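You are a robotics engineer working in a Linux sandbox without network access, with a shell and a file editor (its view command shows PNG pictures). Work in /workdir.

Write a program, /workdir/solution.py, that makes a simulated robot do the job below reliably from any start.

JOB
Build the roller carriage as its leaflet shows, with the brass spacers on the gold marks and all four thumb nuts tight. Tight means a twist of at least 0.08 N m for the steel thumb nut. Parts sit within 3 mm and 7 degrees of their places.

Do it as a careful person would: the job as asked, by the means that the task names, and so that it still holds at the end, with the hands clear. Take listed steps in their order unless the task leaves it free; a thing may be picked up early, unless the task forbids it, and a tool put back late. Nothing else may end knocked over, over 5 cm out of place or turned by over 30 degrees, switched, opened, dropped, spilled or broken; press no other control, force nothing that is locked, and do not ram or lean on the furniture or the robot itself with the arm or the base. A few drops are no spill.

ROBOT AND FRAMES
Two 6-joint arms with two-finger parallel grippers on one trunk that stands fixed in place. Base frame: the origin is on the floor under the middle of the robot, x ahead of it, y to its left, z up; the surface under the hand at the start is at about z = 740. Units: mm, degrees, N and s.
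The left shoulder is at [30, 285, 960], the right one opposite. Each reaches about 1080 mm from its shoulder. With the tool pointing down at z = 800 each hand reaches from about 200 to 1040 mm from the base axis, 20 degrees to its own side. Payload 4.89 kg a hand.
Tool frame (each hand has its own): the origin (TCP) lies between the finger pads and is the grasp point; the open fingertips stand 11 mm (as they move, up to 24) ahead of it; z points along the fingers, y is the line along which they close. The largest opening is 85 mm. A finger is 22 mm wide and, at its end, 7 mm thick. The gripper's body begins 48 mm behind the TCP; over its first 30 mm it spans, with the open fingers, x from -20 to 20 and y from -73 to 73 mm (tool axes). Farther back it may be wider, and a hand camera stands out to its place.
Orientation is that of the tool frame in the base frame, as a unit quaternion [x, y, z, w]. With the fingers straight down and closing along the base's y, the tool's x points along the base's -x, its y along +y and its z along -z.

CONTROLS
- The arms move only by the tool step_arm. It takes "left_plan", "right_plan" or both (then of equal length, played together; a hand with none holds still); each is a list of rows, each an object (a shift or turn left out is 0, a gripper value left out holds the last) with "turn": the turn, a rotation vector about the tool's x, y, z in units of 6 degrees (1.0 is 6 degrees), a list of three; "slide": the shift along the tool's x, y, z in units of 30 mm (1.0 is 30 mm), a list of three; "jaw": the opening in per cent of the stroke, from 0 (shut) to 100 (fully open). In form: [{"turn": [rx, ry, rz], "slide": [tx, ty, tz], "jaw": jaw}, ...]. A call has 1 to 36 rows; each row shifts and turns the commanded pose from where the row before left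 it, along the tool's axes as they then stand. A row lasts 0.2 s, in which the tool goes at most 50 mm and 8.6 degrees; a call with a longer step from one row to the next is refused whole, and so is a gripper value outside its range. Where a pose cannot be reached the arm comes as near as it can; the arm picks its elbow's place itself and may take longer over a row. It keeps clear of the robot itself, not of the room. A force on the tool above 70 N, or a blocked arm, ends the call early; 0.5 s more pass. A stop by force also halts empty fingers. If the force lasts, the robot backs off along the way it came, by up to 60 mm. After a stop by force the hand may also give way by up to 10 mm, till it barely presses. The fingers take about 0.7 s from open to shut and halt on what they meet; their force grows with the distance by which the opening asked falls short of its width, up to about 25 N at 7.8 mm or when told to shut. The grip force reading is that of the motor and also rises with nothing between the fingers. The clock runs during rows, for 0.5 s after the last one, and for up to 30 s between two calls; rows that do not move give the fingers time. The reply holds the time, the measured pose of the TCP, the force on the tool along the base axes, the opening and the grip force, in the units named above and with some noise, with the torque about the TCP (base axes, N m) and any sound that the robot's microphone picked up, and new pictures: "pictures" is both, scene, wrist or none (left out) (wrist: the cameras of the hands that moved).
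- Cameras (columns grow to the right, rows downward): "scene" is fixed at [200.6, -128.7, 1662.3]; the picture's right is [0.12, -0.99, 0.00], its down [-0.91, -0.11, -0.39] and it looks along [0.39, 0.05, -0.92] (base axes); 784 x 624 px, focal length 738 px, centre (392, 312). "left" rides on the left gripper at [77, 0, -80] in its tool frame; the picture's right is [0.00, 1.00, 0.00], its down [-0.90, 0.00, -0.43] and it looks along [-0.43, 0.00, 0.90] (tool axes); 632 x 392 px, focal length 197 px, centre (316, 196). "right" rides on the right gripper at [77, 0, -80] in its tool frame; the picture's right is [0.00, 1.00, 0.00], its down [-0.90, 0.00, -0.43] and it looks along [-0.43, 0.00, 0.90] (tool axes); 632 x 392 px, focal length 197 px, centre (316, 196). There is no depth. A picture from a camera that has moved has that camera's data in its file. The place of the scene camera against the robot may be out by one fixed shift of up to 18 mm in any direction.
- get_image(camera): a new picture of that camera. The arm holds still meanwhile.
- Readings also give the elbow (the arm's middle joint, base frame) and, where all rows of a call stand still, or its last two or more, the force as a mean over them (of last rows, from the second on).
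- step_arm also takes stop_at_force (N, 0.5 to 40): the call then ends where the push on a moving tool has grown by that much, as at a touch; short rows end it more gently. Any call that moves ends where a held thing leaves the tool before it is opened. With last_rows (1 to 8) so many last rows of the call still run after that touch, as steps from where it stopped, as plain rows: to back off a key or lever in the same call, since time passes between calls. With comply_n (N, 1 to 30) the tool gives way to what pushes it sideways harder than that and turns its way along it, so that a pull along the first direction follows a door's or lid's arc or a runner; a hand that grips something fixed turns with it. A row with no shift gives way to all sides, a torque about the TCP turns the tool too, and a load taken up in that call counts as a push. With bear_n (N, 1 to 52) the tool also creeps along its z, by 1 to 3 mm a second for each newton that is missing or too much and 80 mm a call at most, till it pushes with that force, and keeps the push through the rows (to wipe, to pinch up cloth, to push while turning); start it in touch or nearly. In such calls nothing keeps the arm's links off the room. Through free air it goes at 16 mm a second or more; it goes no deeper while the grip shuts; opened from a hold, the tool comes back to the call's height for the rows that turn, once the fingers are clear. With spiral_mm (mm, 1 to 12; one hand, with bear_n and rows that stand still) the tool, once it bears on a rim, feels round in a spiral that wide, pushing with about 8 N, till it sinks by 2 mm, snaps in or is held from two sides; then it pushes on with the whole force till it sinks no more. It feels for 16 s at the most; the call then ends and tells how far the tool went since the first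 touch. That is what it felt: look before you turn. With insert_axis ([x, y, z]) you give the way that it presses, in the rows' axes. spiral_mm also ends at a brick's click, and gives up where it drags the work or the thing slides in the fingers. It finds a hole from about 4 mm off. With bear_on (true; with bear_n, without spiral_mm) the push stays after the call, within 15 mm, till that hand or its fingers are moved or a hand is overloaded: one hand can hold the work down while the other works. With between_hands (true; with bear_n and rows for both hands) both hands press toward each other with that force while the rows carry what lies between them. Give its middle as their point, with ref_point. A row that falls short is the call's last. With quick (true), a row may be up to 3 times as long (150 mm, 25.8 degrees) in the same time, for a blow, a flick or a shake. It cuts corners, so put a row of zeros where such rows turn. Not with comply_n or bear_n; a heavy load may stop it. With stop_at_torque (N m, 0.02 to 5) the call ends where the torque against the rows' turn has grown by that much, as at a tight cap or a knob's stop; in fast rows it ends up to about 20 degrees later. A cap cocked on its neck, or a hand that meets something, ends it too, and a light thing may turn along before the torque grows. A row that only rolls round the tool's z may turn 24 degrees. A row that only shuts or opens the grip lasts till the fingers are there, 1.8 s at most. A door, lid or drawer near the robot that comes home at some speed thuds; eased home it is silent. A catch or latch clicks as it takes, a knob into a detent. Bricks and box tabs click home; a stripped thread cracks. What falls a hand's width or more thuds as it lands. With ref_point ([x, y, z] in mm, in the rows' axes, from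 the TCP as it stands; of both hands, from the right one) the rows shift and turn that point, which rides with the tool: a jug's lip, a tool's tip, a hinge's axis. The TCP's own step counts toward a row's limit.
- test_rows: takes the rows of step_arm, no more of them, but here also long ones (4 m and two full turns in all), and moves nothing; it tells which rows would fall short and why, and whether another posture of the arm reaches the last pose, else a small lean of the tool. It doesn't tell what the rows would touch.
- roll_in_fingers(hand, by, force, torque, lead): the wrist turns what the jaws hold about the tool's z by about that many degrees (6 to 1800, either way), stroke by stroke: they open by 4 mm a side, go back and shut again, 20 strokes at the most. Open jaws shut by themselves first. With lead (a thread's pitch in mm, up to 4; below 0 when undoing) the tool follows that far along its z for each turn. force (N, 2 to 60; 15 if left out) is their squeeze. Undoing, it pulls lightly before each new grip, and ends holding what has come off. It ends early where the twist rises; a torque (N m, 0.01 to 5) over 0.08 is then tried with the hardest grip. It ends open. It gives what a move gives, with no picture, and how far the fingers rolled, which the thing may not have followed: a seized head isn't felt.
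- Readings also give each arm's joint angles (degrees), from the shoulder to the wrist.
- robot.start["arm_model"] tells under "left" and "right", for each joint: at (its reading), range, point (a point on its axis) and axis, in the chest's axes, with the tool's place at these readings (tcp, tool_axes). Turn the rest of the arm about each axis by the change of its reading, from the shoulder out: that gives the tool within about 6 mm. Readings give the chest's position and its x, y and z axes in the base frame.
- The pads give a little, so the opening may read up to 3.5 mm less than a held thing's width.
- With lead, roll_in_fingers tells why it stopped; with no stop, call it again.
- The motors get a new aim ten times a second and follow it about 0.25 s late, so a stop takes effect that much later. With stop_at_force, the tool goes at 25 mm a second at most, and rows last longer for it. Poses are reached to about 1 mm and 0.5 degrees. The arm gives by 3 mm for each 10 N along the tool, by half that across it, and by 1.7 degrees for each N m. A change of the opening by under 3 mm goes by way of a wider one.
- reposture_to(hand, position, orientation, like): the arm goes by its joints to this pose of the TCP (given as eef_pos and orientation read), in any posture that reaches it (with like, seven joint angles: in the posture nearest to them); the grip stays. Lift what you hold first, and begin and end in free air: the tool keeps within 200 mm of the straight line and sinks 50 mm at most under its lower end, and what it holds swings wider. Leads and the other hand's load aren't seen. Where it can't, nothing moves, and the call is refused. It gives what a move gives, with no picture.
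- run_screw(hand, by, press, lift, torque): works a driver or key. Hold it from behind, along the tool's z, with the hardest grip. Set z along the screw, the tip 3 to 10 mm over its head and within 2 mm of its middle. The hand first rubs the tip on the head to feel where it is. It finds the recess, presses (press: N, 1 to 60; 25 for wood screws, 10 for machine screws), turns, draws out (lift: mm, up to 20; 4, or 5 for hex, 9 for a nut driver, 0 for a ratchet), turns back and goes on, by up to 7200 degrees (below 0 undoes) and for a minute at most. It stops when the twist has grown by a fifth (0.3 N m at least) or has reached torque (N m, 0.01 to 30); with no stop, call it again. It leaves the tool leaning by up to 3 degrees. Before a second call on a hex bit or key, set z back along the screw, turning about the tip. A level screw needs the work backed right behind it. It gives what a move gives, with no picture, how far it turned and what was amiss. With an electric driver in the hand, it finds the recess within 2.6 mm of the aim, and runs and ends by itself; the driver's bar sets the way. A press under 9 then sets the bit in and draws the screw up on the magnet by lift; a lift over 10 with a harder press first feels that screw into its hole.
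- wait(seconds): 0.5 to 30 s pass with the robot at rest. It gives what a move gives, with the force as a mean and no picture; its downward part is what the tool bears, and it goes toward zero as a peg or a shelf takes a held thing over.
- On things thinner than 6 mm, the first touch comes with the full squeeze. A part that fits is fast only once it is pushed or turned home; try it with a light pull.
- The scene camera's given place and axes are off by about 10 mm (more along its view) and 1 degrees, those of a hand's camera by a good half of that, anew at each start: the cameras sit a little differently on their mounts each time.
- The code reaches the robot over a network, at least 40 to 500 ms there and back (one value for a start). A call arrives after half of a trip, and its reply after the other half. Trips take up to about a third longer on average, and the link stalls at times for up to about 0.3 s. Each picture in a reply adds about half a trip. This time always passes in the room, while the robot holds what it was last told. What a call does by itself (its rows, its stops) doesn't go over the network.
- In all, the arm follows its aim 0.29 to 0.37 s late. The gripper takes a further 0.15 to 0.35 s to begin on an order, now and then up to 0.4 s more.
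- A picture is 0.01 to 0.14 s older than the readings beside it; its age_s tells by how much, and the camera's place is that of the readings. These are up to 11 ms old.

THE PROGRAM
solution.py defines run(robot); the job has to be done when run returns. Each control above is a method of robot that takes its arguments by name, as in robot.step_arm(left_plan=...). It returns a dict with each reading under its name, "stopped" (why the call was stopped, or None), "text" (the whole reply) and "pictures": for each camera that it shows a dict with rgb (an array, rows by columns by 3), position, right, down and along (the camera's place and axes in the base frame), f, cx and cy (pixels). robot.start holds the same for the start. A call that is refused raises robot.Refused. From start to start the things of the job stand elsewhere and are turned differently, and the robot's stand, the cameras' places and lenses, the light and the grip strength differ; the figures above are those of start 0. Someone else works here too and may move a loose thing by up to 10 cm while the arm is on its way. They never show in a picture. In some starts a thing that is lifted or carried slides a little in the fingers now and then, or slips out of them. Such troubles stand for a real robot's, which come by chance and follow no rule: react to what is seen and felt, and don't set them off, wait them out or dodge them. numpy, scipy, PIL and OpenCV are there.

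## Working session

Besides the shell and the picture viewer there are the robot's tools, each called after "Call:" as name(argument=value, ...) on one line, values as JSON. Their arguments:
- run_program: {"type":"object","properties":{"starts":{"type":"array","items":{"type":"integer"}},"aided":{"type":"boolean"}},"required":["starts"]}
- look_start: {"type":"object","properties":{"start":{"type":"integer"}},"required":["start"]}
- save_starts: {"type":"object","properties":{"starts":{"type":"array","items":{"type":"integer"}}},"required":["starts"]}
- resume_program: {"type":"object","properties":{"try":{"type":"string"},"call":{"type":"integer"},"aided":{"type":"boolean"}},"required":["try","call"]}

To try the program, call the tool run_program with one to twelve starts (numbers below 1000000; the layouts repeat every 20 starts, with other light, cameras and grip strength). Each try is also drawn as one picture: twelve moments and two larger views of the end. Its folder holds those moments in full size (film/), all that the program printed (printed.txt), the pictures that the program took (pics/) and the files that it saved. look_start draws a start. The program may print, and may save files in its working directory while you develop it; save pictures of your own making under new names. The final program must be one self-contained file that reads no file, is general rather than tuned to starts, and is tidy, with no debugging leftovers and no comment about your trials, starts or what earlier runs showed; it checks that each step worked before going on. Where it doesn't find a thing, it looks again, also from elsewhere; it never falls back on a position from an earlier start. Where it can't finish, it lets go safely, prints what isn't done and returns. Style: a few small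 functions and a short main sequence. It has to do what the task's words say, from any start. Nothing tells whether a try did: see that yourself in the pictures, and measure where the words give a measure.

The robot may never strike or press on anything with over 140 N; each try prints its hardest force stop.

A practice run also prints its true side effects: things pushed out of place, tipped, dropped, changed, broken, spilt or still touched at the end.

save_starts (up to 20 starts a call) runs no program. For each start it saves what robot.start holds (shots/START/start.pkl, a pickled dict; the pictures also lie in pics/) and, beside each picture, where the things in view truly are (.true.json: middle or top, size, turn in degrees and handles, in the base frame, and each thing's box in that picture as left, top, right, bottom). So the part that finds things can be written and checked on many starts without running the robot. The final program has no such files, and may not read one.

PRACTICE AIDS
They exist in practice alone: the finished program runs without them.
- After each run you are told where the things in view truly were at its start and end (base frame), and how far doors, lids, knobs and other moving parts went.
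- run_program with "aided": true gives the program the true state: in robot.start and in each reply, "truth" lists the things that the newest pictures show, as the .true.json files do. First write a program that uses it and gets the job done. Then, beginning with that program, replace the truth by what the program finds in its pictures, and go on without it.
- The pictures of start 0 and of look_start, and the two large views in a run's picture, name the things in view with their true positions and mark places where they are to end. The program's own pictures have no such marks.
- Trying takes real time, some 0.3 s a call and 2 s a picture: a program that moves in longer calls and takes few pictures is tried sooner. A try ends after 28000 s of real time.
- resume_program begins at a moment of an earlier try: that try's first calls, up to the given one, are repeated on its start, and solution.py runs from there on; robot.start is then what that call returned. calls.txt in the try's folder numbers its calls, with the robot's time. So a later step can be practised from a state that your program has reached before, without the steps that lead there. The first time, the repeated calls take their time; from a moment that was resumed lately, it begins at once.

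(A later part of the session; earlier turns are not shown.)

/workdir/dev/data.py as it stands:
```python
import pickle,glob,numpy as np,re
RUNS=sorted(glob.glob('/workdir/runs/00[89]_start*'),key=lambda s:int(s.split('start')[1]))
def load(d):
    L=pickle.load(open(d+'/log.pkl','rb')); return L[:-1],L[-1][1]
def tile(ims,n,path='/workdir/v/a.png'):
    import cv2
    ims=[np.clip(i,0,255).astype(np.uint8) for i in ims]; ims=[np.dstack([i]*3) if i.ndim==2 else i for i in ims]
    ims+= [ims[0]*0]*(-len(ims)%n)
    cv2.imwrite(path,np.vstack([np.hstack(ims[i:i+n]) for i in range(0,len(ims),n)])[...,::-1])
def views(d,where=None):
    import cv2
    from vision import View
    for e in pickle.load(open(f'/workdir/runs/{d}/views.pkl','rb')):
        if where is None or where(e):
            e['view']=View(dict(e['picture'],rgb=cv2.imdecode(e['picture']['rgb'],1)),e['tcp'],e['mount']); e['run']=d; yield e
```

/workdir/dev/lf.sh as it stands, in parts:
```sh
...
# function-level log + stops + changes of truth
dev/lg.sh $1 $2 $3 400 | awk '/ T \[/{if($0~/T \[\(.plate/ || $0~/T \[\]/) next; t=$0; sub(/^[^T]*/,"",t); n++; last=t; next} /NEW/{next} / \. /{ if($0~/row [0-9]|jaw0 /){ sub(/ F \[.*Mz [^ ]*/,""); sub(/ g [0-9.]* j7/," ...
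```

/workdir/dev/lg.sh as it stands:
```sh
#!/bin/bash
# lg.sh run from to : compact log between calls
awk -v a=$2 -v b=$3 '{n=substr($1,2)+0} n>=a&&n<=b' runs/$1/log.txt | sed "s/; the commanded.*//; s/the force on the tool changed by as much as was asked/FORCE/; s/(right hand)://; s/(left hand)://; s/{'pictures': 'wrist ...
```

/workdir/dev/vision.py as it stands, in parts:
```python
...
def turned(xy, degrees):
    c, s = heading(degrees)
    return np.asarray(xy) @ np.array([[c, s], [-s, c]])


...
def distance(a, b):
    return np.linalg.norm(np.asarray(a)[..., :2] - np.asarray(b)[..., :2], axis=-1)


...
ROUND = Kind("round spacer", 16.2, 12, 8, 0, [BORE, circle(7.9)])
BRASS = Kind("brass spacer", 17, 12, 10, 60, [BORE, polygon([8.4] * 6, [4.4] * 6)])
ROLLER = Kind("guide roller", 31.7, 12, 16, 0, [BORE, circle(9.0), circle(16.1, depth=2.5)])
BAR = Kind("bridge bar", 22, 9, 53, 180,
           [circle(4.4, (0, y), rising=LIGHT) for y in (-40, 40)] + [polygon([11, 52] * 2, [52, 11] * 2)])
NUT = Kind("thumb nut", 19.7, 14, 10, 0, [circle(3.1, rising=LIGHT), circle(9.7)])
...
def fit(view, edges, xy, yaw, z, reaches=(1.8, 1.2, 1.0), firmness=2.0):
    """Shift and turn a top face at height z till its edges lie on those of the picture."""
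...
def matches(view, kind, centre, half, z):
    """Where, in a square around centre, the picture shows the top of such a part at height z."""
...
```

```bash
cd /workdir; (python3 dev/t13.py 024; python3 dev/t13.py 025) | cut -c1-130; n=$(grep "go on" runs/025_start41/log.txt | head -1 | sed 's/^\[\([0-9]*\).*/\1/'); dev/lg.sh 025_start41 $((n-42)) $n 150 | awk '/ T \[/{if(++k%5) next} {print}' | sed 's/ [0-9]*s rt[0-9]*//; s/ w .* j7 [-0-9.]*//' | head -64
```

```text
024_start37 . . . ... . . . .. . . . . . .
024_start39 .. ... . .. . ... .. . . . . ... . .
     ('263','nut',[(1,6,2),(0,5,2),(0,5,2),(0,6,2)])
024_start42 . . .... ....S . . . . . . . . . .
024_start45 ... .... ... .. . . . . ....S ....S . .. .. .
024_start48 . ....S . .. . . . . . . ... . . .
     ('155','roller',[(-5,0,0),(-5,1,0),(-4,1,0),(-5,1,0)])
     ('239','bar',[(-2,4,0),(-2,3,0),(-3,3,1),(-2,3,1)])
024_start51 . . .
024_start54 . ....S . . . . . .. . . . .. . ...
     ('94','spacer',[(-4,6,0),(-4,6,0),(-4,6,0),(-4,6,0)])
024_start57 . . . .. . . . . . . . . .. .
     ('43','spacer',[(3,4,1),(2,4,1),(2,4,0),(2,4,0)])
     ('77','spacer',[(6,4,0),(6,4,0),(6,4,0),(5,4,0)])
     ('269','nut',[(-1,4,2),(-1,4,2),(0,4,2),(0,4,2)])
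     ('309','nut',[(-1,5,2),(-1,5,2),(-1,5,2),(-2,5,2)])
     ('331','nut',[(-3,6,1),(-3,6,0),(-3,6,0),(-3,5,0)])
025_start40 . . . . . . . . ... . . . . .
     ('202','bar',[(3,2,0),(3,1,0),(3,2,0),(3,2,0)])
     ('236','nut',[(-1,8,2),(-1,8,2),(-1,7,1),(-1,7,1)])
025_start41 ... . ....S ....S.... ....S.... . . . . .. . . . . ....S .
     ('118','spacer',[(-1,-1,0),(-1,-2,1),(-1,-2,1),(-1,-2,1),(-1,-2,1),(-2,-2,1),(-1,-2,1),(-1,-2,1),(-1,-2,1),(-1,-2,1),(-1,-2,1
     ('139','spacer',[(-1,-1,0),(-1,-2,1),(-1,-2,1),(-1,-2,1),(-1,-2,1),(-2,-2,1),(-1,-2,1),(-1,-2,1),(-1,-2,1),(-1,-2,1),(-1,-2,1
025_start43 ....S . ... . . . . . .. . . . .. .
     ('268','nut',[(0,6,1),(1,5,2),(0,6,2),(0,6,2)])
025_start44 . ... . ....S .. . . . . . . . . .
025_start46 . . . . . . . . . . . . . .
     ('317','nut',[(0,6,2),(0,5,2),(0,5,2),(0,5,2)])
025_start47 . . . . . . .. . . . . . . .
     ('108','spacer',[(5,4,0),(5,5,0),(6,5,0),(5,5,0)])
025_start49 .... . . .. .... . . . . ... . . . .
     ('210','bar',[(3,3,0),(4,3,0),(3,4,0),(4,3,0)])
025_start50 ....S . ... .. . . ... . ....S . . . . .
     ('218','bar',[(-1,4,0),(0,-2,0),(0,-1,0),(-1,-1,0),(-1,-1,0),(-1,-1,0),(0,-1,0),(0,0,0),(0,-1,0),(0,-1,0),(0,-1,0)])
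     ('259','nut',[(-1,6,1),(0,6,2),(0,6,2),(0,6,2)])
025_start51 .. .. . . . . . . . .. . . . .
     ('108','spacer',[(6,0,0),(6,0,1),(6,0,1),(6,0,1)])
     ('246','nut',[(-1,4,2),(-1,4,2),(-1,4,2),(0,5,2)])
025_start52 .. .. . . . . . . . . . . .... .
     ('262','nut',[(1,4,2),(1,4,2),(0,4,2),(1,4,2)])
     ('302','nut',[(-1,7,1),(-1,7,2),(0,6,2),(0,7,2)])
[113] . r jaw0 at [502.82 57.77 741.8 63.91 0.16 -0.04] F [0.8, -0.1, 0] Mz -0.02 
[113] < pick [ <brass spacer [502.07 56.44] yaw 34.2 sup 0.83 gr [-0.08 0.06]>] 
[114] . r 4r at [501.92 56.67 814.4 63.91 0.16 -0.04] F [-0.7, -0.3, 0.2] Mz -0.02 
[114] > line_up [ right brass spacer@[34. 40.]]
[115] . r 6r at [662.32 -1.57 812.8 30.27 -0.25 0.05] F [-0.2, 0.3, -0.4] Mz -0.04 
[116] . settle [ 1.07 0.82 -1. 0.14 -0.25 0.05] [-0.43 0.32 0.1 0.14 -0.25 0.05]
[117] . r 1r PIC at [660.92 -2.07 814. 30.27 -0.25 0.05] F [-0.7, 0.1, 0.2] Mz 0.01 
[117] < check_plate < [609.41 7. ] yaw 300.0 sup 0.93 gr [-0.]>
[117] < held_part < [656.13 -4.59] yaw -1.1 sup 0.74 gr [-0.27 -0.61]> 
[118] . r 5r at [664.91 -0.13 810.6 31.1 -0.22 -0.06] F [0.5, 0.2, 0.6] Mz 0.01 
[118] > slide_on [right brass spacer@[34. 40.]]
[119] . r 27r {force': 5.0} at [664.62 -0.47 807.5 31.1 -0.25 0.05] F [-0.4, -0.8, 0.6] Mz 0.0 row 4 FORCE
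[119] T [('space', [664, -1, 806], 61, 1)]
[120] . r 3r at [665.51 0.07 809.3 31.1 -0.22 -0.06] F [-0.1, 0, -0.4] Mz 0.0 
[121] . r 26r {force': 5.0} at [665.61 0.17 808.2 31.1 -0.22 -0.06] F [-0.6, -0.4, 1.8] Mz 0.02 row 3 FORCE
[122] . r 3r at [665.41 -0.13 809.3 31.1 -0.22 -0.06] F [0.1, 0, 0.3] Mz -0.02 
[123] . r 26r {force': 5.0} at [665.51 0.07 808.3 31.1 -0.22 -0.06] F [-0.2, 0.3, 0.2] Mz -0.01 row 3 FORCE
[124] . r 3r at [664.81 0.77 809.7 31.1 -0.22 -0.06] F [-0.1, -0.5, 0.8] Mz 0.01 
[124] T [('space', [664, 0, 808], 61, 1)]
[125] . r 27r {force': 5.0} at [664.81 0.47 808.3 31.1 -0.22 -0.06] F [0.5, 0.4, -0.2] Mz 0.06 row 3 FORCE
[126] . r 1r {'bear_n': 6, 'spiral_mm': 3} at [663.27 -1.08 788.9 31.1 -0.36 0.02] F [-1.2, -0.4, 0.4] Mz 0.01 row 1 
[127] . r 3r at [663.37 -1.18 789.8 31.1 -0.36 0.02] F [0, -0.6, -0.5] Mz -0.01 
[128] . r 19r {force': 5.0} at [663.27 -1.18 788.9 31.1 -0.36 0.02] F [-0.7, -0.2, -0.6] Mz -0.01 row 4 FORCE
[129] . r 3r at [663.57 -1.28 789.9 31.1 -0.36 0.02] F [0.5, 0.2, 0.5] Mz 0.03 
[129] T [('space', [662, -2, 788], 61, 1)]
[130] . r 19r {force': 5.0} at [663.17 -1.18 788.6 31.1 -0.36 0.02] F [-0.8, -0.7, 0] Mz 0.0 row 4 FORCE
[131] . r 3r at [663.17 -1.28 789.8 31.1 -0.36 0.02] F [0.2, 0.4, -1] Mz -0.03 
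[132] . r 19r {force': 5.0} at [662.77 -1.28 788.6 31.1 -0.36 0.02] F [-0.1, -0.3, 0.3] Mz -0.02 row 4 FORCE
[133] . r 3r at [663.67 -0.88 789.2 31.1 -0.36 0.02] F [-0.8, -1.9, -0.9] Mz -0.02 
[134] . r 10r {force': 5.0} at [663.92 -1.37 809.9 31.1 -0.25 0.05] F [0.2, 0.7, -0.4] Mz 0.02 
[134] T [('space', [663, -2, 808], 61, 1)]
[134] < slide_on False 
[134] > line_up [ right brass spacer@[34. 40.]]
[135] . r 1r at [664.02 -1.27 813.3 31.1 -0.25 0.05] F [1.2, 0.2, 0] Mz 0.03 
[136] . r 1r at [662.92 -2.59 813.6 30.13 0.17 -0.19] F [-0.3, 0.4, 0.3] Mz -0.02 
[137] . settle [ 1.87 -0.17 -0.2 0.1 0.17 -0.19] [ 0.47 -0.27 -0.2 0.1 0.17 -0.19]
[138] . r 1r PIC at [661.52 -2.69 813.6 30.13 0.17 -0.19] F [0.1, -0.2, -0.4] Mz -0.03 
[138] < check_plate < [609.88 7.22] yaw 300.0 sup 0.91 gr [-0.]>
[138] < held_part < [656.71 -5.25] yaw -2.2 sup 0.69 gr [-0.27 -0.6 ]> 
[139] . r 5r at [666.27 -0.51 810.5 32.27 0.06 -0.22] F [0.1, -0.3, 0.3] Mz 0.01 
[139] > slide_on [right brass spacer@[34. 40.]]
[140] . r 27r {force': 5.0} at [666.77 0.19 808.2 32.27 0.06 -0.22] F [-0.5, 0.7, 0.3] Mz 0.01 row 3 FORCE
[140] T [('space', [666, 0, 806], 62, 1)]
[141] . r 3r at [666.77 0.39 809.2 32.27 0.06 -0.22] F [-0.3, 0, 0] Mz 0.0 
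[142] . r 26r {force': 5.0} at [666.77 0.09 808.3 32.27 0.06 -0.22] F [0.1, -0.1, -0.3] Mz 0.0 row 3 FORCE
[143] . r 3r at [665.87 0.79 809.3 32.27 0.06 -0.22] F [-0.3, 0, -0.4] Mz 0.02 
[144] . r 27r {force': 5.0} at [665.87 0.99 808.4 32.27 0.06 -0.22] F [0.8, 0.5, 0.8] Mz 0.0 row 4 FORCE
[145] . r 3r at [666.47 0.59 810. 32.27 0.06 -0.22] F [0.2, -0.3, -0.1] Mz 0.0 
[145] T [('space', [665, 0, 808], 62, 1)]
[146] . r 27r {force': 5.0} at [666.87 0.29 808.2 32.27 0.06 -0.22] F [-0.3, 0.4, 1.3] Mz -0.04 row 4 FORCE
[147] . r 1r {'bear_n': 6, 'spiral_mm': 3} at [662.46 -2.01 758.01 32.27 -1.35 -0.27] F [0.3, 0.1, 1.7] Mz 0.01 row 1
[148] . r 3r at [662.36 -1.91 759.21 32.27 -1.35 -0.27] F [0.5, -0.1, 1.2] Mz -0.02 
[149] . r 6r {force': 5.0} at [662.36 -1.71 758.31 32.27 -1.35 -0.27] F [-0.4, 0, 1.7] Mz -0.02 row 3 FORCE
[150] . r 3r at [662.36 -1.71 760.61 32.27 -1.35 -0.27] F [-0.5, -0.1, 0.2] Mz -0.01 
[150] T [('space', [661, -2, 759], 62, 2)]
[151] . r 7r {force': 5.0} at [662.06 -2.01 758.11 32.27 -1.35 -0.27] F [0.3, -0.4, -0.3] Mz -0.03 row 3 FORCE
[152] . r 3r at [662.26 -1.71 759.31 32.27 -1.35 -0.27] F [0.3, 0.7, -0.3] Mz 0.0 
[153] . r 6r {force': 5.0} at [662.36 -1.81 758.31 32.27 -1.35 -0.27] F [0.8, 0.8, 0.9] Mz 0.0 row 3 FORCE
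[154] . r 3r at [662.36 -1.81 760.21 32.27 -1.35 -0.27] F [-1.4, 0.1, -0.6] Mz 0.0 
[155] . r 25r {force': 5.0} at [663.46 -0.61 809.91 32.41 -1.35 -0.27] F [0.4, -0.3, -0.1] Mz 0.0 
[155] T [('space', [662, -1, 808], 62, 2)]
[155] < slide_on False 
[155] ! mount Trouble("the brass spacer doesn't go on")
```

```bash
cd /workdir && cat > dev/t24.py <<'E'
import sys,os,pickle
from data import *; from vision import *
from multiprocessing import Pool
K={'round spacer':ROUND,'brass spacer':BRASS,'white guide roller':ROLLER,'orange bridge bar':BAR,'steel thumb nut':NUT}
def one(d):
    out=[]
    for e in views(d,lambda e:'line_up' in e['stack'] and e['taken_at'] is not None):
        v=e['view']; at=e['at']
        for t in e['truth'] or []:
            if t['name'] in K and distance(t['centre'],at)<14 and t['centre'][2]>805:
                k=K[t['name']]; top=at[2]-e['taken_at'][2]+e['bench_z']+k.height
                g=[(at[:2],at[3]+90)]+[(s.xy,s.yaw) for s in matches(v,k,at,12,top)]
                s=max((fit(v,k.edges,xy,yaw,top) for xy,yaw in g),key=lambda s:s.support)
                out.append((k.name,d,e['call'],t['centre'][2]+k.height/2-top-740+e['bench_z'],turned(s.xy-t['centre'][:2],-at[3]),s.growth,s.support,v.eye[2]-top))
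    return out
ds=[d for d in sorted(os.listdir('/workdir/runs')) if '021'<=d[:3]]
out=sum(Pool(2).map(one,ds,1),[]); pickle.dump(out,open('/tmp/h.pkl','wb'))
for k in K.values():
    o=[x for x in out if x[0]==k.name]; dz=np.array([x[3] for x in o]); G=np.array([x[5] for x in o]); E=np.array([x[4] for x in o]); n=abs(dz)<1.2
    print(k.name,len(o),'normal',n.sum(),'growth',G[n].mean(0).round(2),G[n].std(0).round(2),'err',E[n].mean(0).round(2),E[n].std(0).round(2))
    for x in o:
        if abs(x[3])>2: print('   ',x[1],x[2],round(x[3],1),x[4].round(1),x[5].round(2),round(x[6],2))
E
time python3 dev/t24.py | grep -v 021_start20
```

```text
round spacer 96 normal 91 growth [ 0.2  -0.04] [0.36 0.15] err [ 0.26 -0.04] [0.42 0.41]
brass spacer 73 normal 68 growth [ 0.01 -0.13] [0.23 0.1 ] err [ 0.2  -0.14] [0.37 0.4 ]
    022_start27 105 -4.0 [-2.9 -0.3] [ 0.01 -0.43] 0.81
    022_start27 126 -3.6 [-3.1  0. ] [-0.05 -0.43] 0.77
    025_start41 117 -6.2 [-4.7 -0.3] [-0.27 -0.61] 0.74
    025_start41 138 -5.8 [-4.  -0.3] [-0.27 -0.6 ] 0.69
    025_start52 84 -6.9 [-0.3 -0.5] [ 0.   -0.32] 0.3
guide roller 137 normal 135 growth [ 0.37 -0.21 -0.02] [0.21 0.16 0.15] err [ 0.28 -0.02] [0.41 0.34]
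    022_start20 178 -4.3 [-7.7 -0.7] [-0.04  0.07 -0.52] 0.29
    022_start28 179 -2.8 [-2.5  0.4] [ 0.12 -0.4   0.23] 0.63
bridge bar 68 normal 67 growth [-0.05  0.07 -0.05] [0.16 0.16 0.06] err [ 0.24 -0.07] [0.48 0.32]
    025_start50 217 -4.4 [-4.5  0.7] [-0.48 -0.12 -0.54] 0.56
thumb nut 137 normal 133 growth [ 0.26 -0.06] [0.17 0.1 ] err [ 0.38 -0.  ] [0.44 0.38]
    022_start27 290 2.2 [2.2 0.4] [ 0.34 -0.04] 0.66
    024_start39 279 36.7 [1.4 2.1] [ 0.11 -0.12] 0.17
real	0m24.395s
user	0m45.380s
sys	0m1.052s
```

Call:
run_program(starts=[53,55,56,58,59,60,61,62,63,64,65,66], aided=true)

```text
start 53: the program ran to its end; ended at 584 s after 307 calls; force stops 0; side effects: none; picture: runs/026_start53/film.png
truly, at the start (base frame, mm): black carriage plate middle [323.0, 33.0, 770.0], turned -10.0 degrees; round spacer middle [354.0, 196.0, 746.0], turned 90.0 degrees; white guide roller middle [474.0, 102.0, 746.0], turned -87.0 degrees; round spacer middle [370.0, -88.0, 746.0], turned -12.0 degrees; white guide roller middle [563.0, -2.0, 746.0], turned 151.0 degrees; brass spacer middle [439.0, -3.0, 746.0], turned 68.0 degrees; white guide roller middle [575.0, -149.0, 746.0], turned 88.0 degrees; brass spacer middle [495.0, -31.0, 746.0], turned -47.0 degrees; white guide roller middle [516.0, -125.0, 746.0], turned 167.0 degrees; orange bridge bar middle [247.0, 191.0, 744.0], turned 145.0 degrees; orange bridge bar middle [354.0, -128.0, 744.0], turned 87.0 degrees; steel thumb nut middle [486.0, 12.0, 747.0], turned 146.0 degrees; steel thumb nut middle [433.0, 46.0, 747.0], turned 150.0 degrees; steel thumb nut middle [220.0, -36.0, 747.0], turned 154.0 degrees; steel thumb nut middle [444.0, 150.0, 747.0], turned -103.0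 degrees; pulley middle [530.0, -340.0, 749.0], turned 90.0 degrees
truly, at the end (base frame, mm): black carriage plate middle [323.0, 32.0, 770.0], turned -9.0 degrees; white guide roller middle [283.0, -2.0, 768.0], turned 35.0 degrees; white guide roller middle [363.0, 66.0, 768.0], turned -168.0 degrees; white guide roller middle [349.0, -13.0, 768.0], turned 49.0 degrees; brass spacer middle [350.0, -13.0, 756.0], turned -71.0 degrees; white guide roller middle [295.0, 77.0, 768.0], turned -143.0 degrees; orange bridge bar middle [289.0, 38.0, 778.0], turned 171.0 degrees; orange bridge bar middle [356.0, 27.0, 778.0], turned 171.0 degrees; steel thumb nut middle [295.0, 77.0, 796.0], turned 176.0 degrees; steel thumb nut middle [350.0, -13.0, 796.0], turned 91.0 degrees; steel thumb nut middle [283.0, -2.0, 796.0], turned -107.0 degrees; steel thumb nut middle [363.0, 66.0, 796.0], turned -82.0 degrees; flat spares box middle [350.0, -422.0, 741.0], turned -180.0 degrees; flat spares box right side middle [255.0, -422.0, 741.0], turned to -0.0 degrees (shut 90.0, open 0.0); flat spares box front wall middle [350.0, -322.0, 741.0], turned to -0.0 degrees (shut 90.0, open 0.0); flat spares box back wall middle [350.0, -523.0, 741.0], turned to -0.0 degrees (shut 90.0, open 0.0)
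truly, parts that move: flat spares box inner wall turns from 90 (shut) to 0 (open) degrees: 0 at the start, 0 to 0 on the way, 0 at the end; flat spares box left front ear turns from 90 (shut) to 0 (open) degrees: -0 at the start, -0 to -0 on the way, -0 at the end; flat spares box right side turns from 90 (shut) to 0 (open) degrees: -0 at the start, -0 to -0 on the way, -0 at the end; flat spares box front wall turns from 90 (shut) to 0 (open) degrees: -0 at the start, -0 to -0 on the way, -0 at the end; flat spares box back wall turns from 90 (shut) to 0 (open) degrees: -0 at the start, -0 to -0 on the way, -0 at the end
Trying again: the round spacer isn't as it was seen before.
Trying again: the part has slipped out of the fingers.
calls 307 rt 917

start 55: the program ran to its end; ended at 578 s after 293 calls; force stops 0; side effects: none; picture: runs/026_start55/film.png
truly, at the start (base frame, mm): black carriage plate middle [446.0, 59.0, 770.0], turned -50.0 degrees; round spacer middle [672.0, 36.0, 746.0], turned -113.0 degrees; white guide roller middle [588.0, 9.0, 746.0], turned 34.0 degrees; round spacer middle [581.0, -77.0, 746.0], turned 14.0 degrees; white guide roller middle [369.0, 135.0, 746.0], turned -32.0 degrees; brass spacer middle [574.0, 156.0, 746.0], turned -168.0 degrees; white guide roller middle [645.0, -52.0, 746.0], turned 84.0 degrees; brass spacer middle [629.0, -135.0, 746.0], turned -129.0 degrees; white guide roller middle [701.0, -107.0, 746.0], turned -116.0 degrees; orange bridge bar middle [551.0, 286.0, 744.0], turned -83.0 degrees; orange bridge bar middle [841.0, -44.0, 744.0], turned 23.0 degrees; steel thumb nut middle [434.0, 204.0, 747.0], turned 18.0 degrees; steel thumb nut middle [609.0, 54.0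, 747.0], turned 45.0 degrees; steel thumb nut middle [700.0, 98.0, 747.0], turned 66.0 degrees; steel thumb nut middle [702.0, -20.0, 747.0], turned 103.0 degrees; roller carriage leaflet middle [818.0, 279.0, 873.0], turned -51.0 degrees
truly, at the end (base frame, mm): black carriage plate middle [445.0, 59.0, 770.0], turned -50.0 degrees; round spacer middle [453.0, 110.0, 756.0], turned -114.0 degrees; white guide roller middle [453.0, 110.0, 768.0], turned 34.0 degrees; round spacer middle [392.0, 59.0, 756.0], turned 114.0 degrees; white guide roller middle [392.0, 59.0, 768.0], turned 38.0 degrees; brass spacer middle [497.0, 58.0, 756.0], turned -171.0 degrees; white guide roller middle [436.0, 7.0, 768.0], turned 4.0 degrees; brass spacer middle [436.0, 7.0, 756.0], turned -171.0 degrees; white guide roller middle [497.0, 58.0, 768.0], turned -106.0 degrees; orange bridge bar middle [423.0, 85.0, 778.0], turned -50.0 degrees; orange bridge bar middle [467.0, 33.0, 778.0], turned -50.0 degrees; steel thumb nut middle [497.0, 58.0, 796.0], turned -3.0 degrees; steel thumb nut middle [453.0, 110.0, 796.0], turned 46.0 degrees; steel thumb nut middle [436.0, 7.0, 796.0], turned -24.0 degrees; steel thumb nut middle [392.0, 59.0, 796.0], turned -157.0 degrees
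truly, parts that move: flat spares box inner wall turns from 90 (shut) to 0 (open) degrees: 0 at the start, 0 to 0 on the way, 0 at the end; flat spares box right front ear turns from 90 (shut) to 0 (open) degrees: -0 at the start, -0 to -0 on the way, -0 at the end; flat spares box left front ear turns from 90 (shut) to 0 (open) degrees: -0 at the start, -0 to -0 on the way, -0 at the end
calls 293 rt 856

start 56: the program ran to its end; ended at 557 s after 297 calls; force stops 0; side effects: none; picture: runs/026_start56/film.png
truly, at the start (base frame, mm): black carriage plate middle [527.0, 74.0, 770.0], turned -45.0 degrees; round spacer middle [646.0, 58.0, 746.0], turned 141.0 degrees; white guide roller middle [378.0, -15.0, 746.0], turned 155.0 degrees; round spacer middle [258.0, 84.0, 746.0], turned 27.0 degrees; white guide roller middle [316.0, 102.0, 746.0], turned -64.0 degrees; brass spacer middle [481.0, 161.0, 746.0], turned -55.0 degrees; white guide roller middle [570.0, -104.0, 746.0], turned -148.0 degrees; brass spacer middle [450.0, -22.0, 746.0], turned 4.0 degrees; white guide roller middle [784.0, -13.0, 746.0], turned 139.0 degrees; orange bridge bar middle [378.0, 81.0, 744.0], turned -54.0 degrees; orange bridge bar middle [620.0, -20.0, 744.0], turned 89.0 degrees; steel thumb nut middle [577.0, 157.0, 747.0], turned -37.0 degrees; steel thumb nut middle [389.0, 213.0, 747.0], turned -111.0 degrees; steel thumb nut middle [521.0, 198.0, 747.0], turned -80.0 degrees; steel thumb nut middle [503.0, -44.0, 747.0], turned 128.0 degrees; flat spares box inner wall middle [685.0, -190.0, 741.0], turned to 0.0 degrees (shut 90.0, open 0.0)
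truly, at the end (base frame, mm): black carriage plate middle [526.0, 75.0, 770.0], turned -45.0 degrees; round spacer middle [473.0, 71.0, 756.0], turned -124.0 degrees; white guide roller middle [521.0, 23.0, 768.0], turned 60.0 degrees; white guide roller middle [473.0, 71.0, 768.0], turned 10.0 degrees; brass spacer middle [578.0, 79.0, 756.0], turned -45.0 degrees; white guide roller middle [578.0, 79.0, 768.0], turned -141.0 degrees; brass spacer middle [521.0, 22.0, 756.0], turned -105.0 degrees; white guide roller middle [530.0, 128.0, 768.0], turned 153.0 degrees; orange bridge bar middle [501.0, 99.0, 778.0], turned -45.0 degrees; orange bridge bar middle [550.0, 51.0, 778.0], turned 135.0 degrees; steel thumb nut middle [521.0, 23.0, 796.0], turned -143.0 degrees; steel thumb nut middle [578.0, 79.0, 796.0], turned -125.0 degrees; steel thumb nut middle [530.0, 127.0, 796.0], turned -87.0 degrees; steel thumb nut middle [473.0, 71.0, 796.0], turned -138.0 degrees
truly, parts that move: flat spares box inner wall turns from 90 (shut) to 0 (open) degrees: 0 at the start, 0 to 0 on the way, 0 at the end
Trying again: the guide roller isn't as it was seen before.
calls 297 rt 858

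start 58: the program ran to its end; ended at 693 s after 359 calls; force stops 0; side effects: none; picture: runs/026_start58/film.png
truly, at the start (base frame, mm): black carriage plate middle [643.0, 32.0, 770.0], turned -51.0 degrees; round spacer middle [743.0, -96.0, 746.0], turned -146.0 degrees; white guide roller middle [536.0, 69.0, 746.0], turned -75.0 degrees; round spacer middle [754.0, 103.0, 746.0], turned 119.0 degrees; white guide roller middle [548.0, -66.0, 746.0], turned 71.0 degrees; brass spacer middle [844.0, -13.0, 746.0], turned 20.0 degrees; white guide roller middle [687.0, -107.0, 746.0], turned -151.0 degrees; brass spacer middle [443.0, -39.0, 746.0], turned -12.0 degrees; white guide roller middle [825.0, -68.0, 746.0], turned 0.0 degrees; orange bridge bar middle [478.0, 22.0, 744.0], turned 54.0 degrees; orange bridge bar middle [631.0, -175.0, 744.0], turned 62.0 degrees; steel thumb nut middle [510.0, 134.0, 747.0], turned -87.0 degrees; steel thumb nut middle [693.0, 118.0, 747.0], turned 57.0 degrees; steel thumb nut middle [872.0, -162.0, 747.0], turned -23.0 degrees; steel thumb nut middle [610.0, 147.0, 747.0], turned -56.0 degrees; flat spares box inner wall middle [826.0, -261.0, 741.0], turned to 0.0 degrees (shut 90.0, open 0.0)
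truly, at the end (base frame, mm): black carriage plate middle [642.0, 31.0, 770.0], turned -51.0 degrees; round spacer middle [651.0, 83.0, 756.0], turned -154.0 degrees; white guide roller middle [589.0, 32.0, 768.0], turned -7.0 degrees; round spacer middle [589.0, 32.0, 756.0], turned -154.0 degrees; white guide roller middle [632.0, -20.0, 768.0], turned -20.0 degrees; white guide roller middle [651.0, 83.0, 768.0], turned -142.0 degrees; brass spacer middle [694.0, 30.0, 756.0], turned -51.0 degrees; white guide roller middle [694.0, 30.0, 768.0], turned 15.0 degrees; orange bridge bar middle [663.0, 5.0, 778.0], turned 129.0 degrees; orange bridge bar middle [620.0, 58.0, 778.0], turned 129.0 degrees; steel thumb nut middle [589.0, 32.0, 796.0], turned -7.0 degrees; steel thumb nut middle [632.0, -20.0, 796.0], turned -65.0 degrees; steel thumb nut middle [694.0, 30.0, 796.0], turned -14.0 degrees; steel thumb nut middle [651.0, 83.0, 796.0], turned -67.0 degrees
truly, parts that move: flat spares box inner wall turns from 90 (shut) to 0 (open) degrees: 0 at the start, 0 to 0 on the way, 0 at the end; flat spares box left front ear turns from 90 (shut) to 0 (open) degrees: -0 at the start, -0 to -0 on the way, -0 at the end
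Trying again: the round spacer isn't as it was seen before.
Trying again: the part has slipped out of the fingers.
Trying again: the round spacer had to be drawn clear.
Putting a fallen round spacer right.
Trying again: the part has slipped out of the fingers.
calls 359 rt 975

start 59: the program ran to its end; ended at 543 s after 290 calls; force stops 0; side effects: none; picture: runs/026_start59/film.png
truly, at the start (base frame, mm): black carriage plate middle [579.0, 1.0, 770.0], turned 131.0 degrees; round spacer middle [509.0, -287.0, 746.0], turned 26.0 degrees; white guide roller middle [361.0, -108.0, 746.0], turned 155.0 degrees; round spacer middle [730.0, -83.0, 746.0], turned -132.0 degrees; white guide roller middle [316.0, 12.0, 746.0], turned -174.0 degrees; brass spacer middle [698.0, -134.0, 746.0], turned 161.0 degrees; white guide roller middle [666.0, -65.0, 746.0], turned 139.0 degrees; brass spacer middle [768.0, -113.0, 746.0], turned -66.0 degrees; white guide roller middle [472.0, -123.0, 746.0], turned 73.0 degrees; orange bridge bar middle [383.0, -54.0, 744.0], turned -133.0 degrees; orange bridge bar middle [579.0, -184.0, 744.0], turned 51.0 degrees; steel thumb nut middle [451.0, 57.0, 747.0], turned -84.0 degrees; steel thumb nut middle [629.0, -142.0, 747.0], turned 81.0 degrees; steel thumb nut middle [475.0, 101.0, 747.0], turned -123.0 degrees; steel thumb nut middle [565.0, -241.0, 747.0], turned -56.0 degrees; roller carriage leaflet middle [781.0, 197.0, 873.0], turned -35.0 degrees
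truly, at the end (base frame, mm): black carriage plate middle [579.0, 1.0, 770.0], turned 130.0 degrees; round spacer middle [570.0, -51.0, 756.0], turned 17.0 degrees; white guide roller middle [587.0, 53.0, 768.0], turned 145.0 degrees; round spacer middle [632.0, 1.0, 756.0], turned -122.0 degrees; white guide roller middle [631.0, 1.0, 768.0], turned 167.0 degrees; brass spacer middle [526.0, 1.0, 756.0], turned -50.0 degrees; white guide roller middle [571.0, -51.0, 768.0], turned 59.0 degrees; white guide roller middle [527.0, 1.0, 768.0], turned 164.0 degrees; orange bridge bar middle [556.0, 27.0, 778.0], turned 130.0 degrees; orange bridge bar middle [601.0, -25.0, 778.0], turned 131.0 degrees; steel thumb nut middle [587.0, 53.0, 796.0], turned -93.0 degrees; steel thumb nut middle [631.0, 1.0, 796.0], turned 90.0 degrees; steel thumb nut middle [526.0, 1.0, 796.0], turned -42.0 degrees; steel thumb nut middle [571.0, -51.0, 796.0], turned -125.0 degrees
truly, parts that move: flat spares box inner wall turns from 90 (shut) to 0 (open) degrees: 0 at the start, 0 to 0 on the way, 0 at the end; flat spares box left front ear turns from 90 (shut) to 0 (open) degrees: -0 at the start, -0 to -0 on the way, -0 at the end
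calls 290 rt 874

start 60: the program ran to its end; ended at 515 s after 275 calls; force stops 0; side effects: none; picture: runs/026_start60/film.png
truly, at the start (base frame, mm): black carriage plate middle [487.0, 5.0, 770.0], turned 64.0 degrees; round spacer middle [577.0, -165.0, 746.0], turned -1.0 degrees; white guide roller middle [401.0, -81.0, 746.0], turned 119.0 degrees; round spacer middle [429.0, -122.0, 746.0], turned -29.0 degrees; white guide roller middle [493.0, 203.0, 746.0], turned 46.0 degrees; brass spacer middle [660.0, -130.0, 746.0], turned -65.0 degrees; white guide roller middle [448.0, -169.0, 746.0], turned -48.0 degrees; brass spacer middle [682.0, -76.0, 746.0], turned -21.0 degrees; white guide roller middle [731.0, -139.0, 746.0], turned 89.0 degrees; orange bridge bar middle [542.0, -99.0, 744.0], turned 141.0 degrees; orange bridge bar middle [633.0, -266.0, 744.0], turned -22.0 degrees; steel thumb nut middle [759.0, -48.0, 747.0], turned -65.0 degrees; steel thumb nut middle [609.0, 37.0, 747.0], turned -168.0 degrees; steel thumb nut middle [565.0, 74.0, 747.0], turned -83.0 degrees; steel thumb nut middle [512.0, -206.0, 747.0], turned -30.0 degrees; roller carriage leaflet middle [780.0, 191.0, 873.0], turned -41.0 degrees
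truly, at the end (base frame, mm): black carriage plate middle [486.0, 4.0, 770.0], turned 64.0 degrees; round spacer middle [508.0, -44.0, 756.0], turned -57.0 degrees; white guide roller middle [465.0, 52.0, 768.0], turned 144.0 degrees; round spacer middle [435.0, -9.0, 756.0], turned 85.0 degrees; white guide roller middle [507.0, -44.0, 768.0], turned -40.0 degrees; brass spacer middle [465.0, 52.0, 756.0], turned 2.0 degrees; white guide roller middle [537.0, 17.0, 768.0], turned -13.0 degrees; brass spacer middle [537.0, 17.0, 756.0], turned 63.0 degrees; white guide roller middle [436.0, -9.0, 768.0], turned -136.0 degrees; orange bridge bar middle [501.0, 35.0, 778.0], turned 64.0 degrees; orange bridge bar middle [472.0, -26.0, 778.0], turned -116.0 degrees; steel thumb nut middle [465.0, 52.0, 796.0], turned -34.0 degrees; steel thumb nut middle [436.0, -9.0, 796.0], turned -54.0 degrees; steel thumb nut middle [537.0, 17.0, 796.0], turned -59.0 degrees; steel thumb nut middle [508.0, -44.0, 796.0], turned -85.0 degrees
truly, parts that move: flat spares box right front ear turns from 90 (shut) to 0 (open) degrees: -0 at the start, -0 to -0 on the way, -0 at the end; flat spares box inner wall turns from 90 (shut) to 0 (open) degrees: 0 at the start, 0 to 0 on the way, 0 at the end; flat spares box left front ear turns from 90 (shut) to 0 (open) degrees: -0 at the start, -0 to -0 on the way, -0 at the end
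calls 275 rt 797

start 61: the program ran to its end; ended at 528 s after 277 calls; force stops 0; side effects: none; picture: runs/026_start61/film.png
truly, at the start (base frame, mm): black carriage plate middle [610.0, 7.0, 770.0], turned -60.0 degrees; round spacer middle [520.0, -185.0, 746.0], turned -1.0 degrees; white guide roller middle [410.0, -164.0, 746.0], turned 90.0 degrees; round spacer middle [451.0, 83.0, 746.0], turned -25.0 degrees; white guide roller middle [310.0, -46.0, 746.0], turned 16.0 degrees; brass spacer middle [502.0, 57.0, 746.0], turned 93.0 degrees; white guide roller middle [579.0, -277.0, 746.0], turned -74.0 degrees; brass spacer middle [677.0, -105.0, 746.0], turned 164.0 degrees; white guide roller middle [518.0, -80.0, 746.0], turned -117.0 degrees; orange bridge bar middle [363.0, 35.0, 744.0], turned -133.0 degrees; orange bridge bar middle [728.0, -113.0, 744.0], turned 138.0 degrees; steel thumb nut middle [281.0, -1.0, 747.0], turned -110.0 degrees; steel thumb nut middle [532.0, 127.0, 747.0], turned 119.0 degrees; steel thumb nut middle [550.0, -144.0, 747.0], turned 121.0 degrees; steel thumb nut middle [788.0, -158.0, 747.0], turned 61.0 degrees; roller carriage leaflet middle [786.0, 177.0, 873.0], turned -29.0 degrees
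truly, at the end (base frame, mm): black carriage plate middle [609.0, 8.0, 770.0], turned -60.0 degrees; round spacer middle [557.0, 18.0, 756.0], turned 89.0 degrees; white guide roller middle [557.0, 17.0, 768.0], turned -130.0 degrees; round spacer middle [627.0, 57.0, 756.0], turned -45.0 degrees; white guide roller middle [626.0, 57.0, 768.0], turned -24.0 degrees; brass spacer middle [661.0, -2.0, 756.0], turned 60.0 degrees; white guide roller middle [591.0, -41.0, 768.0], turned -155.0 degrees; brass spacer middle [591.0, -41.0, 756.0], turned 120.0 degrees; white guide roller middle [660.0, -2.0, 768.0], turned -127.0 degrees; orange bridge bar middle [592.0, 37.0, 778.0], turned 120.0 degrees; orange bridge bar middle [626.0, -21.0, 778.0], turned 120.0 degrees; steel thumb nut middle [661.0, -2.0, 796.0], turned -139.0 degrees; steel thumb nut middle [591.0, -42.0, 796.0], turned 10.0 degrees; steel thumb nut middle [557.0, 17.0, 796.0], turned -150.0 degrees; steel thumb nut middle [627.0, 57.0, 796.0], turned 61.0 degrees
truly, parts that move: flat spares box inner wall turns from 90 (shut) to 0 (open) degrees: 0 at the start, 0 to 0 on the way, 0 at the end; flat spares box left front ear turns from 90 (shut) to 0 (open) degrees: -0 at the start, -0 to -0 on the way, -0 at the end
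calls 277 rt 781

start 62: the program ran to its end; ended at 611 s after 302 calls; force stops 0; side effects: none; picture: runs/026_start62/film.png
truly, at the start (base frame, mm): black carriage plate middle [630.0, 73.0, 770.0], turned -142.0 degrees; round spacer middle [517.0, -57.0, 746.0], turned 43.0 degrees; white guide roller middle [721.0, 129.0, 746.0], turned 125.0 degrees; round spacer middle [494.0, 89.0, 746.0], turned -109.0 degrees; white guide roller middle [659.0, -120.0, 746.0], turned -84.0 degrees; brass spacer middle [711.0, -35.0, 746.0], turned 125.0 degrees; white guide roller middle [537.0, -106.0, 746.0], turned 54.0 degrees; brass spacer middle [752.0, -156.0, 746.0], turned 46.0 degrees; white guide roller middle [823.0, -76.0, 746.0], turned -39.0 degrees; orange bridge bar middle [558.0, 145.0, 744.0], turned 132.0 degrees; orange bridge bar middle [774.0, 34.0, 744.0], turned -180.0 degrees; steel thumb nut middle [494.0, 169.0, 747.0], turned -114.0 degrees; steel thumb nut middle [740.0, 205.0, 747.0], turned -17.0 degrees; steel thumb nut middle [538.0, -25.0, 747.0], turned -5.0 degrees; steel thumb nut middle [685.0, 167.0, 747.0], turned 66.0 degrees; flat spares box inner wall middle [826.0, -190.0, 741.0], turned to 0.0 degrees (shut 90.0, open 0.0)
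truly, at the end (base frame, mm): black carriage plate middle [630.0, 73.0, 770.0], turned -142.0 degrees; white guide roller middle [627.0, 21.0, 768.0], turned 33.0 degrees; white guide roller middle [631.0, 126.0, 768.0], turned -76.0 degrees; white guide roller middle [578.0, 84.0, 768.0], turned 152.0 degrees; white guide roller middle [681.0, 63.0, 768.0], turned 9.0 degrees; orange bridge bar middle [603.0, 52.0, 778.0], turned -142.0 degrees; orange bridge bar middle [656.0, 95.0, 778.0], turned -142.0 degrees; steel thumb nut middle [681.0, 63.0, 796.0], turned -126.0 degrees; steel thumb nut middle [627.0, 21.0, 796.0], turned -47.0 degrees; steel thumb nut middle [632.0, 126.0, 796.0], turned -7.0 degrees; steel thumb nut middle [578.0, 84.0, 796.0], turned 135.0 degrees
truly, parts that move: flat spares box inner wall turns from 90 (shut) to 0 (open) degrees: 0 at the start, 0 to 0 on the way, 0 at the end
calls 302 rt 839

start 63: the program ran to its end; ended at 530 s after 297 calls; force stops 0; side effects: none; picture: runs/026_start63/film.png
truly, at the start (base frame, mm): black carriage plate middle [564.0, 65.0, 770.0], turned -53.0 degrees; round spacer middle [488.0, 304.0, 746.0], turned -146.0 degrees; white guide roller middle [310.0, 39.0, 746.0], turned 135.0 degrees; round spacer middle [490.0, -51.0, 746.0], turned 38.0 degrees; white guide roller middle [451.0, 130.0, 746.0], turned 142.0 degrees; brass spacer middle [642.0, 154.0, 746.0], turned -4.0 degrees; white guide roller middle [618.0, -106.0, 746.0], turned 110.0 degrees; brass spacer middle [635.0, -15.0, 746.0], turned -120.0 degrees; white guide roller middle [703.0, 85.0, 746.0], turned -101.0 degrees; orange bridge bar middle [426.0, -1.0, 744.0], turned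 -56.0 degrees; orange bridge bar middle [498.0, -141.0, 744.0], turned -60.0 degrees; steel thumb nut middle [348.0, 66.0, 747.0], turned -20.0 degrees; steel thumb nut middle [521.0, 231.0, 747.0], turned -110.0 degrees; steel thumb nut middle [674.0, -45.0, 747.0], turned -7.0 degrees; steel thumb nut middle [542.0, -198.0, 747.0], turned 168.0 degrees; roller carriage leaflet middle [763.0, 261.0, 873.0], turned -44.0 degrees
truly, at the end (base frame, mm): black carriage plate middle [564.0, 65.0, 770.0], turned -53.0 degrees; round spacer middle [511.0, 68.0, 756.0], turned -78.0 degrees; white guide roller middle [616.0, 62.0, 768.0], turned 92.0 degrees; round spacer middle [575.0, 116.0, 756.0], turned 36.0 degrees; white guide roller middle [511.0, 69.0, 768.0], turned -140.0 degrees; brass spacer middle [616.0, 62.0, 756.0], turned 6.0 degrees; white guide roller middle [575.0, 117.0, 768.0], turned 116.0 degrees; brass spacer middle [552.0, 14.0, 756.0], turned -174.0 degrees; white guide roller middle [552.0, 14.0, 768.0], turned 166.0 degrees; orange bridge bar middle [584.0, 38.0, 778.0], turned -53.0 degrees; orange bridge bar middle [543.0, 92.0, 778.0], turned -53.0 degrees; steel thumb nut middle [552.0, 14.0, 796.0], turned -132.0 degrees; steel thumb nut middle [616.0, 62.0, 796.0], turned -124.0 degrees; steel thumb nut middle [575.0, 116.0, 796.0], turned -3.0 degrees; steel thumb nut middle [511.0, 68.0, 796.0], turned -74.0 degrees
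truly, parts that move: flat spares box inner wall turns from 90 (shut) to 0 (open) degrees: 0 at the start, 0 to 0 on the way, 0 at the end
Trying again: the part has slipped out of the fingers.
calls 297 rt 824

start 64: the program ran to its end; ended at 637 s after 304 calls; force stops 0; side effects: none; picture: runs/026_start64/film.png
truly, at the start (base frame, mm): black carriage plate middle [690.0, -38.0, 770.0], turned 146.0 degrees; round spacer middle [487.0, 61.0, 746.0], turned 60.0 degrees; white guide roller middle [535.0, -127.0, 746.0], turned -14.0 degrees; round spacer middle [720.0, -184.0, 746.0], turned -67.0 degrees; white guide roller middle [393.0, 39.0, 746.0], turned -92.0 degrees; brass spacer middle [666.0, -259.0, 746.0], turned -151.0 degrees; white guide roller middle [616.0, -213.0, 746.0], turned -140.0 degrees; brass spacer middle [428.0, -67.0, 746.0], turned 44.0 degrees; white guide roller middle [596.0, 66.0, 746.0], turned 68.0 degrees; orange bridge bar middle [478.0, 137.0, 744.0], turned 161.0 degrees; orange bridge bar middle [893.0, -117.0, 744.0], turned 134.0 degrees; steel thumb nut middle [468.0, -6.0, 747.0], turned 9.0 degrees; steel thumb nut middle [583.0, 240.0, 747.0], turned 110.0 degrees; steel thumb nut middle [625.0, 122.0, 747.0], turned -102.0 degrees; steel thumb nut middle [513.0, 21.0, 747.0], turned 13.0 degrees; roller carriage leaflet middle [833.0, 224.0, 873.0], turned -39.0 degrees
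truly, at the end (base frame, mm): black carriage plate middle [690.0, -37.0, 770.0], turned 146.0 degrees; round spacer middle [695.0, -89.0, 756.0], turned -24.0 degrees; white guide roller middle [740.0, -22.0, 768.0], turned 11.0 degrees; round spacer middle [740.0, -23.0, 756.0], turned -20.0 degrees; white guide roller middle [695.0, -89.0, 768.0], turned -170.0 degrees; brass spacer middle [683.0, 16.0, 756.0], turned -36.0 degrees; white guide roller middle [684.0, 16.0, 768.0], turned -105.0 degrees; white guide roller middle [639.0, -51.0, 768.0], turned 175.0 degrees; orange bridge bar middle [662.0, -18.0, 778.0], turned 146.0 degrees; orange bridge bar middle [718.0, -55.0, 778.0], turned 146.0 degrees; steel thumb nut middle [695.0, -89.0, 796.0], turned -76.0 degrees; steel thumb nut middle [639.0, -51.0, 796.0], turned -154.0 degrees; steel thumb nut middle [684.0, 16.0, 796.0], turned -85.0 degrees; steel thumb nut middle [740.0, -22.0, 796.0], turned 18.0 degrees
truly, parts that move: flat spares box inner wall turns from 90 (shut) to 0 (open) degrees: 0 at the start, 0 to 0 on the way, 0 at the end; flat spares box left front ear turns from 90 (shut) to 0 (open) degrees: -0 at the start, -0 to -0 on the way, -0 at the end
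Trying again: the part has slipped out of the fingers.
calls 304 rt 904

start 65: the program ran to its end; ended at 570 s after 300 calls; force stops 0; side effects: none; picture: runs/026_start65/film.png
truly, at the start (base frame, mm): black carriage plate middle [755.0, -6.0, 770.0], turned 80.0 degrees; round spacer middle [478.0, 10.0, 746.0], turned 33.0 degrees; white guide roller middle [584.0, 86.0, 746.0], turned 78.0 degrees; round spacer middle [389.0, -16.0, 746.0], turned 25.0 degrees; white guide roller middle [487.0, 108.0, 746.0], turned -130.0 degrees; brass spacer middle [622.0, -242.0, 746.0], turned 84.0 degrees; white guide roller middle [556.0, -54.0, 746.0], turned -142.0 degrees; brass spacer middle [541.0, 30.0, 746.0], turned 108.0 degrees; white guide roller middle [676.0, -107.0, 746.0], turned 162.0 degrees; orange bridge bar middle [555.0, -141.0, 744.0], turned 27.0 degrees; orange bridge bar middle [723.0, -211.0, 744.0], turned -72.0 degrees; steel thumb nut middle [631.0, 207.0, 747.0], turned 93.0 degrees; steel thumb nut middle [615.0, 292.0, 747.0], turned 17.0 degrees; steel thumb nut middle [707.0, 122.0, 747.0], turned -74.0 degrees; steel thumb nut middle [911.0, -143.0, 747.0], turned -109.0 degrees; roller carriage leaflet middle [903.0, 189.0, 873.0], turned -50.0 degrees
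truly, at the end (base frame, mm): black carriage plate middle [753.0, -5.0, 770.0], turned 79.0 degrees; white guide roller middle [720.0, 35.0, 768.0], turned 118.0 degrees; white guide roller middle [786.0, -46.0, 768.0], turned 170.0 degrees; brass spacer middle [799.0, 21.0, 756.0], turned 79.0 degrees; white guide roller middle [799.0, 21.0, 768.0], turned 178.0 degrees; white guide roller middle [708.0, -31.0, 768.0], turned 32.0 degrees; orange bridge bar middle [747.0, -39.0, 778.0], turned -101.0 degrees; orange bridge bar middle [760.0, 28.0, 778.0], turned -101.0 degrees; steel thumb nut middle [799.0, 21.0, 796.0], turned 33.0 degrees; steel thumb nut middle [720.0, 35.0, 796.0], turned 125.0 degrees; steel thumb nut middle [708.0, -31.0, 796.0], turned 146.0 degrees; steel thumb nut middle [786.0, -46.0, 796.0], turned -140.0 degrees
truly, parts that move: flat spares box right front ear turns from 90 (shut) to 0 (open) degrees: -0 at the start, -0 to -0 on the way, -0 at the end; flat spares box inner wall turns from 90 (shut) to 0 (open) degrees: 0 at the start, 0 to 0 on the way, 0 at the end; flat spares box left front ear turns from 90 (shut) to 0 (open) degrees: -0 at the start, -0 to -0 on the way, -0 at the end
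calls 300 rt 853

start 66: the program ran to its end; ended at 606 s after 290 calls; force stops 0; side effects: none; picture: runs/026_start66/film.png
truly, at the start (base frame, mm): black carriage plate middle [632.0, -19.0, 770.0], turned -27.0 degrees; round spacer middle [362.0, 90.0, 746.0], turned 77.0 degrees; white guide roller middle [493.0, 43.0, 746.0], turned 106.0 degrees; round spacer middle [551.0, -94.0, 746.0], turned 20.0 degrees; white guide roller middle [473.0, 136.0, 746.0], turned 48.0 degrees; brass spacer middle [595.0, -228.0, 746.0], turned -98.0 degrees; white guide roller middle [645.0, -269.0, 746.0], turned 166.0 degrees; brass spacer middle [575.0, 91.0, 746.0], turned -40.0 degrees; white guide roller middle [700.0, -182.0, 746.0], turned 138.0 degrees; orange bridge bar middle [317.0, -46.0, 744.0], turned -126.0 degrees; orange bridge bar middle [489.0, -215.0, 744.0], turned -163.0 degrees; steel thumb nut middle [836.0, -117.0, 747.0], turned -118.0 degrees; steel thumb nut middle [387.0, -139.0, 747.0], turned -16.0 degrees; steel thumb nut middle [535.0, -172.0, 747.0], turned -35.0 degrees; steel thumb nut middle [489.0, -120.0, 747.0], turned 160.0 degrees; flat spares box right front ear middle [689.0, -399.0, 741.0], turned to -0.0 degrees (shut 90.0, open 0.0)
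truly, at the end (base frame, mm): black carriage plate middle [631.0, -19.0, 770.0], turned -27.0 degrees; white guide roller middle [620.0, 33.0, 768.0], turned 119.0 degrees; round spacer middle [583.0, -39.0, 756.0], turned 143.0 degrees; white guide roller middle [583.0, -39.0, 768.0], turned 150.0 degrees; brass spacer middle [644.0, -70.0, 756.0], turned -146.0 degrees; white guide roller middle [680.0, 1.0, 768.0], turned -102.0 degrees; brass spacer middle [680.0, 1.0, 756.0], turned -27.0 degrees; white guide roller middle [643.0, -70.0, 768.0], turned 91.0 degrees; orange bridge bar middle [662.0, -35.0, 778.0], turned 153.0 degrees; orange bridge bar middle [601.0, -3.0, 778.0], turned 153.0 degrees; steel thumb nut middle [619.0, 32.0, 796.0], turned -75.0 degrees; steel thumb nut middle [644.0, -70.0, 796.0], turned -43.0 degrees; steel thumb nut middle [583.0, -39.0, 796.0], turned 87.0 degrees; steel thumb nut middle [680.0, 1.0, 796.0], turned -178.0 degrees
truly, parts that move: flat spares box right front ear turns from 90 (shut) to 0 (open) degrees: -0 at the start, -0 to -0 on the way, -0 at the end; flat spares box inner wall turns from 90 (shut) to 0 (open) degrees: 0 at the start, 0 to 0 on the way, 0 at the end
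Trying again: the fingers missed the thumb nut.
calls 290 rt 856
```

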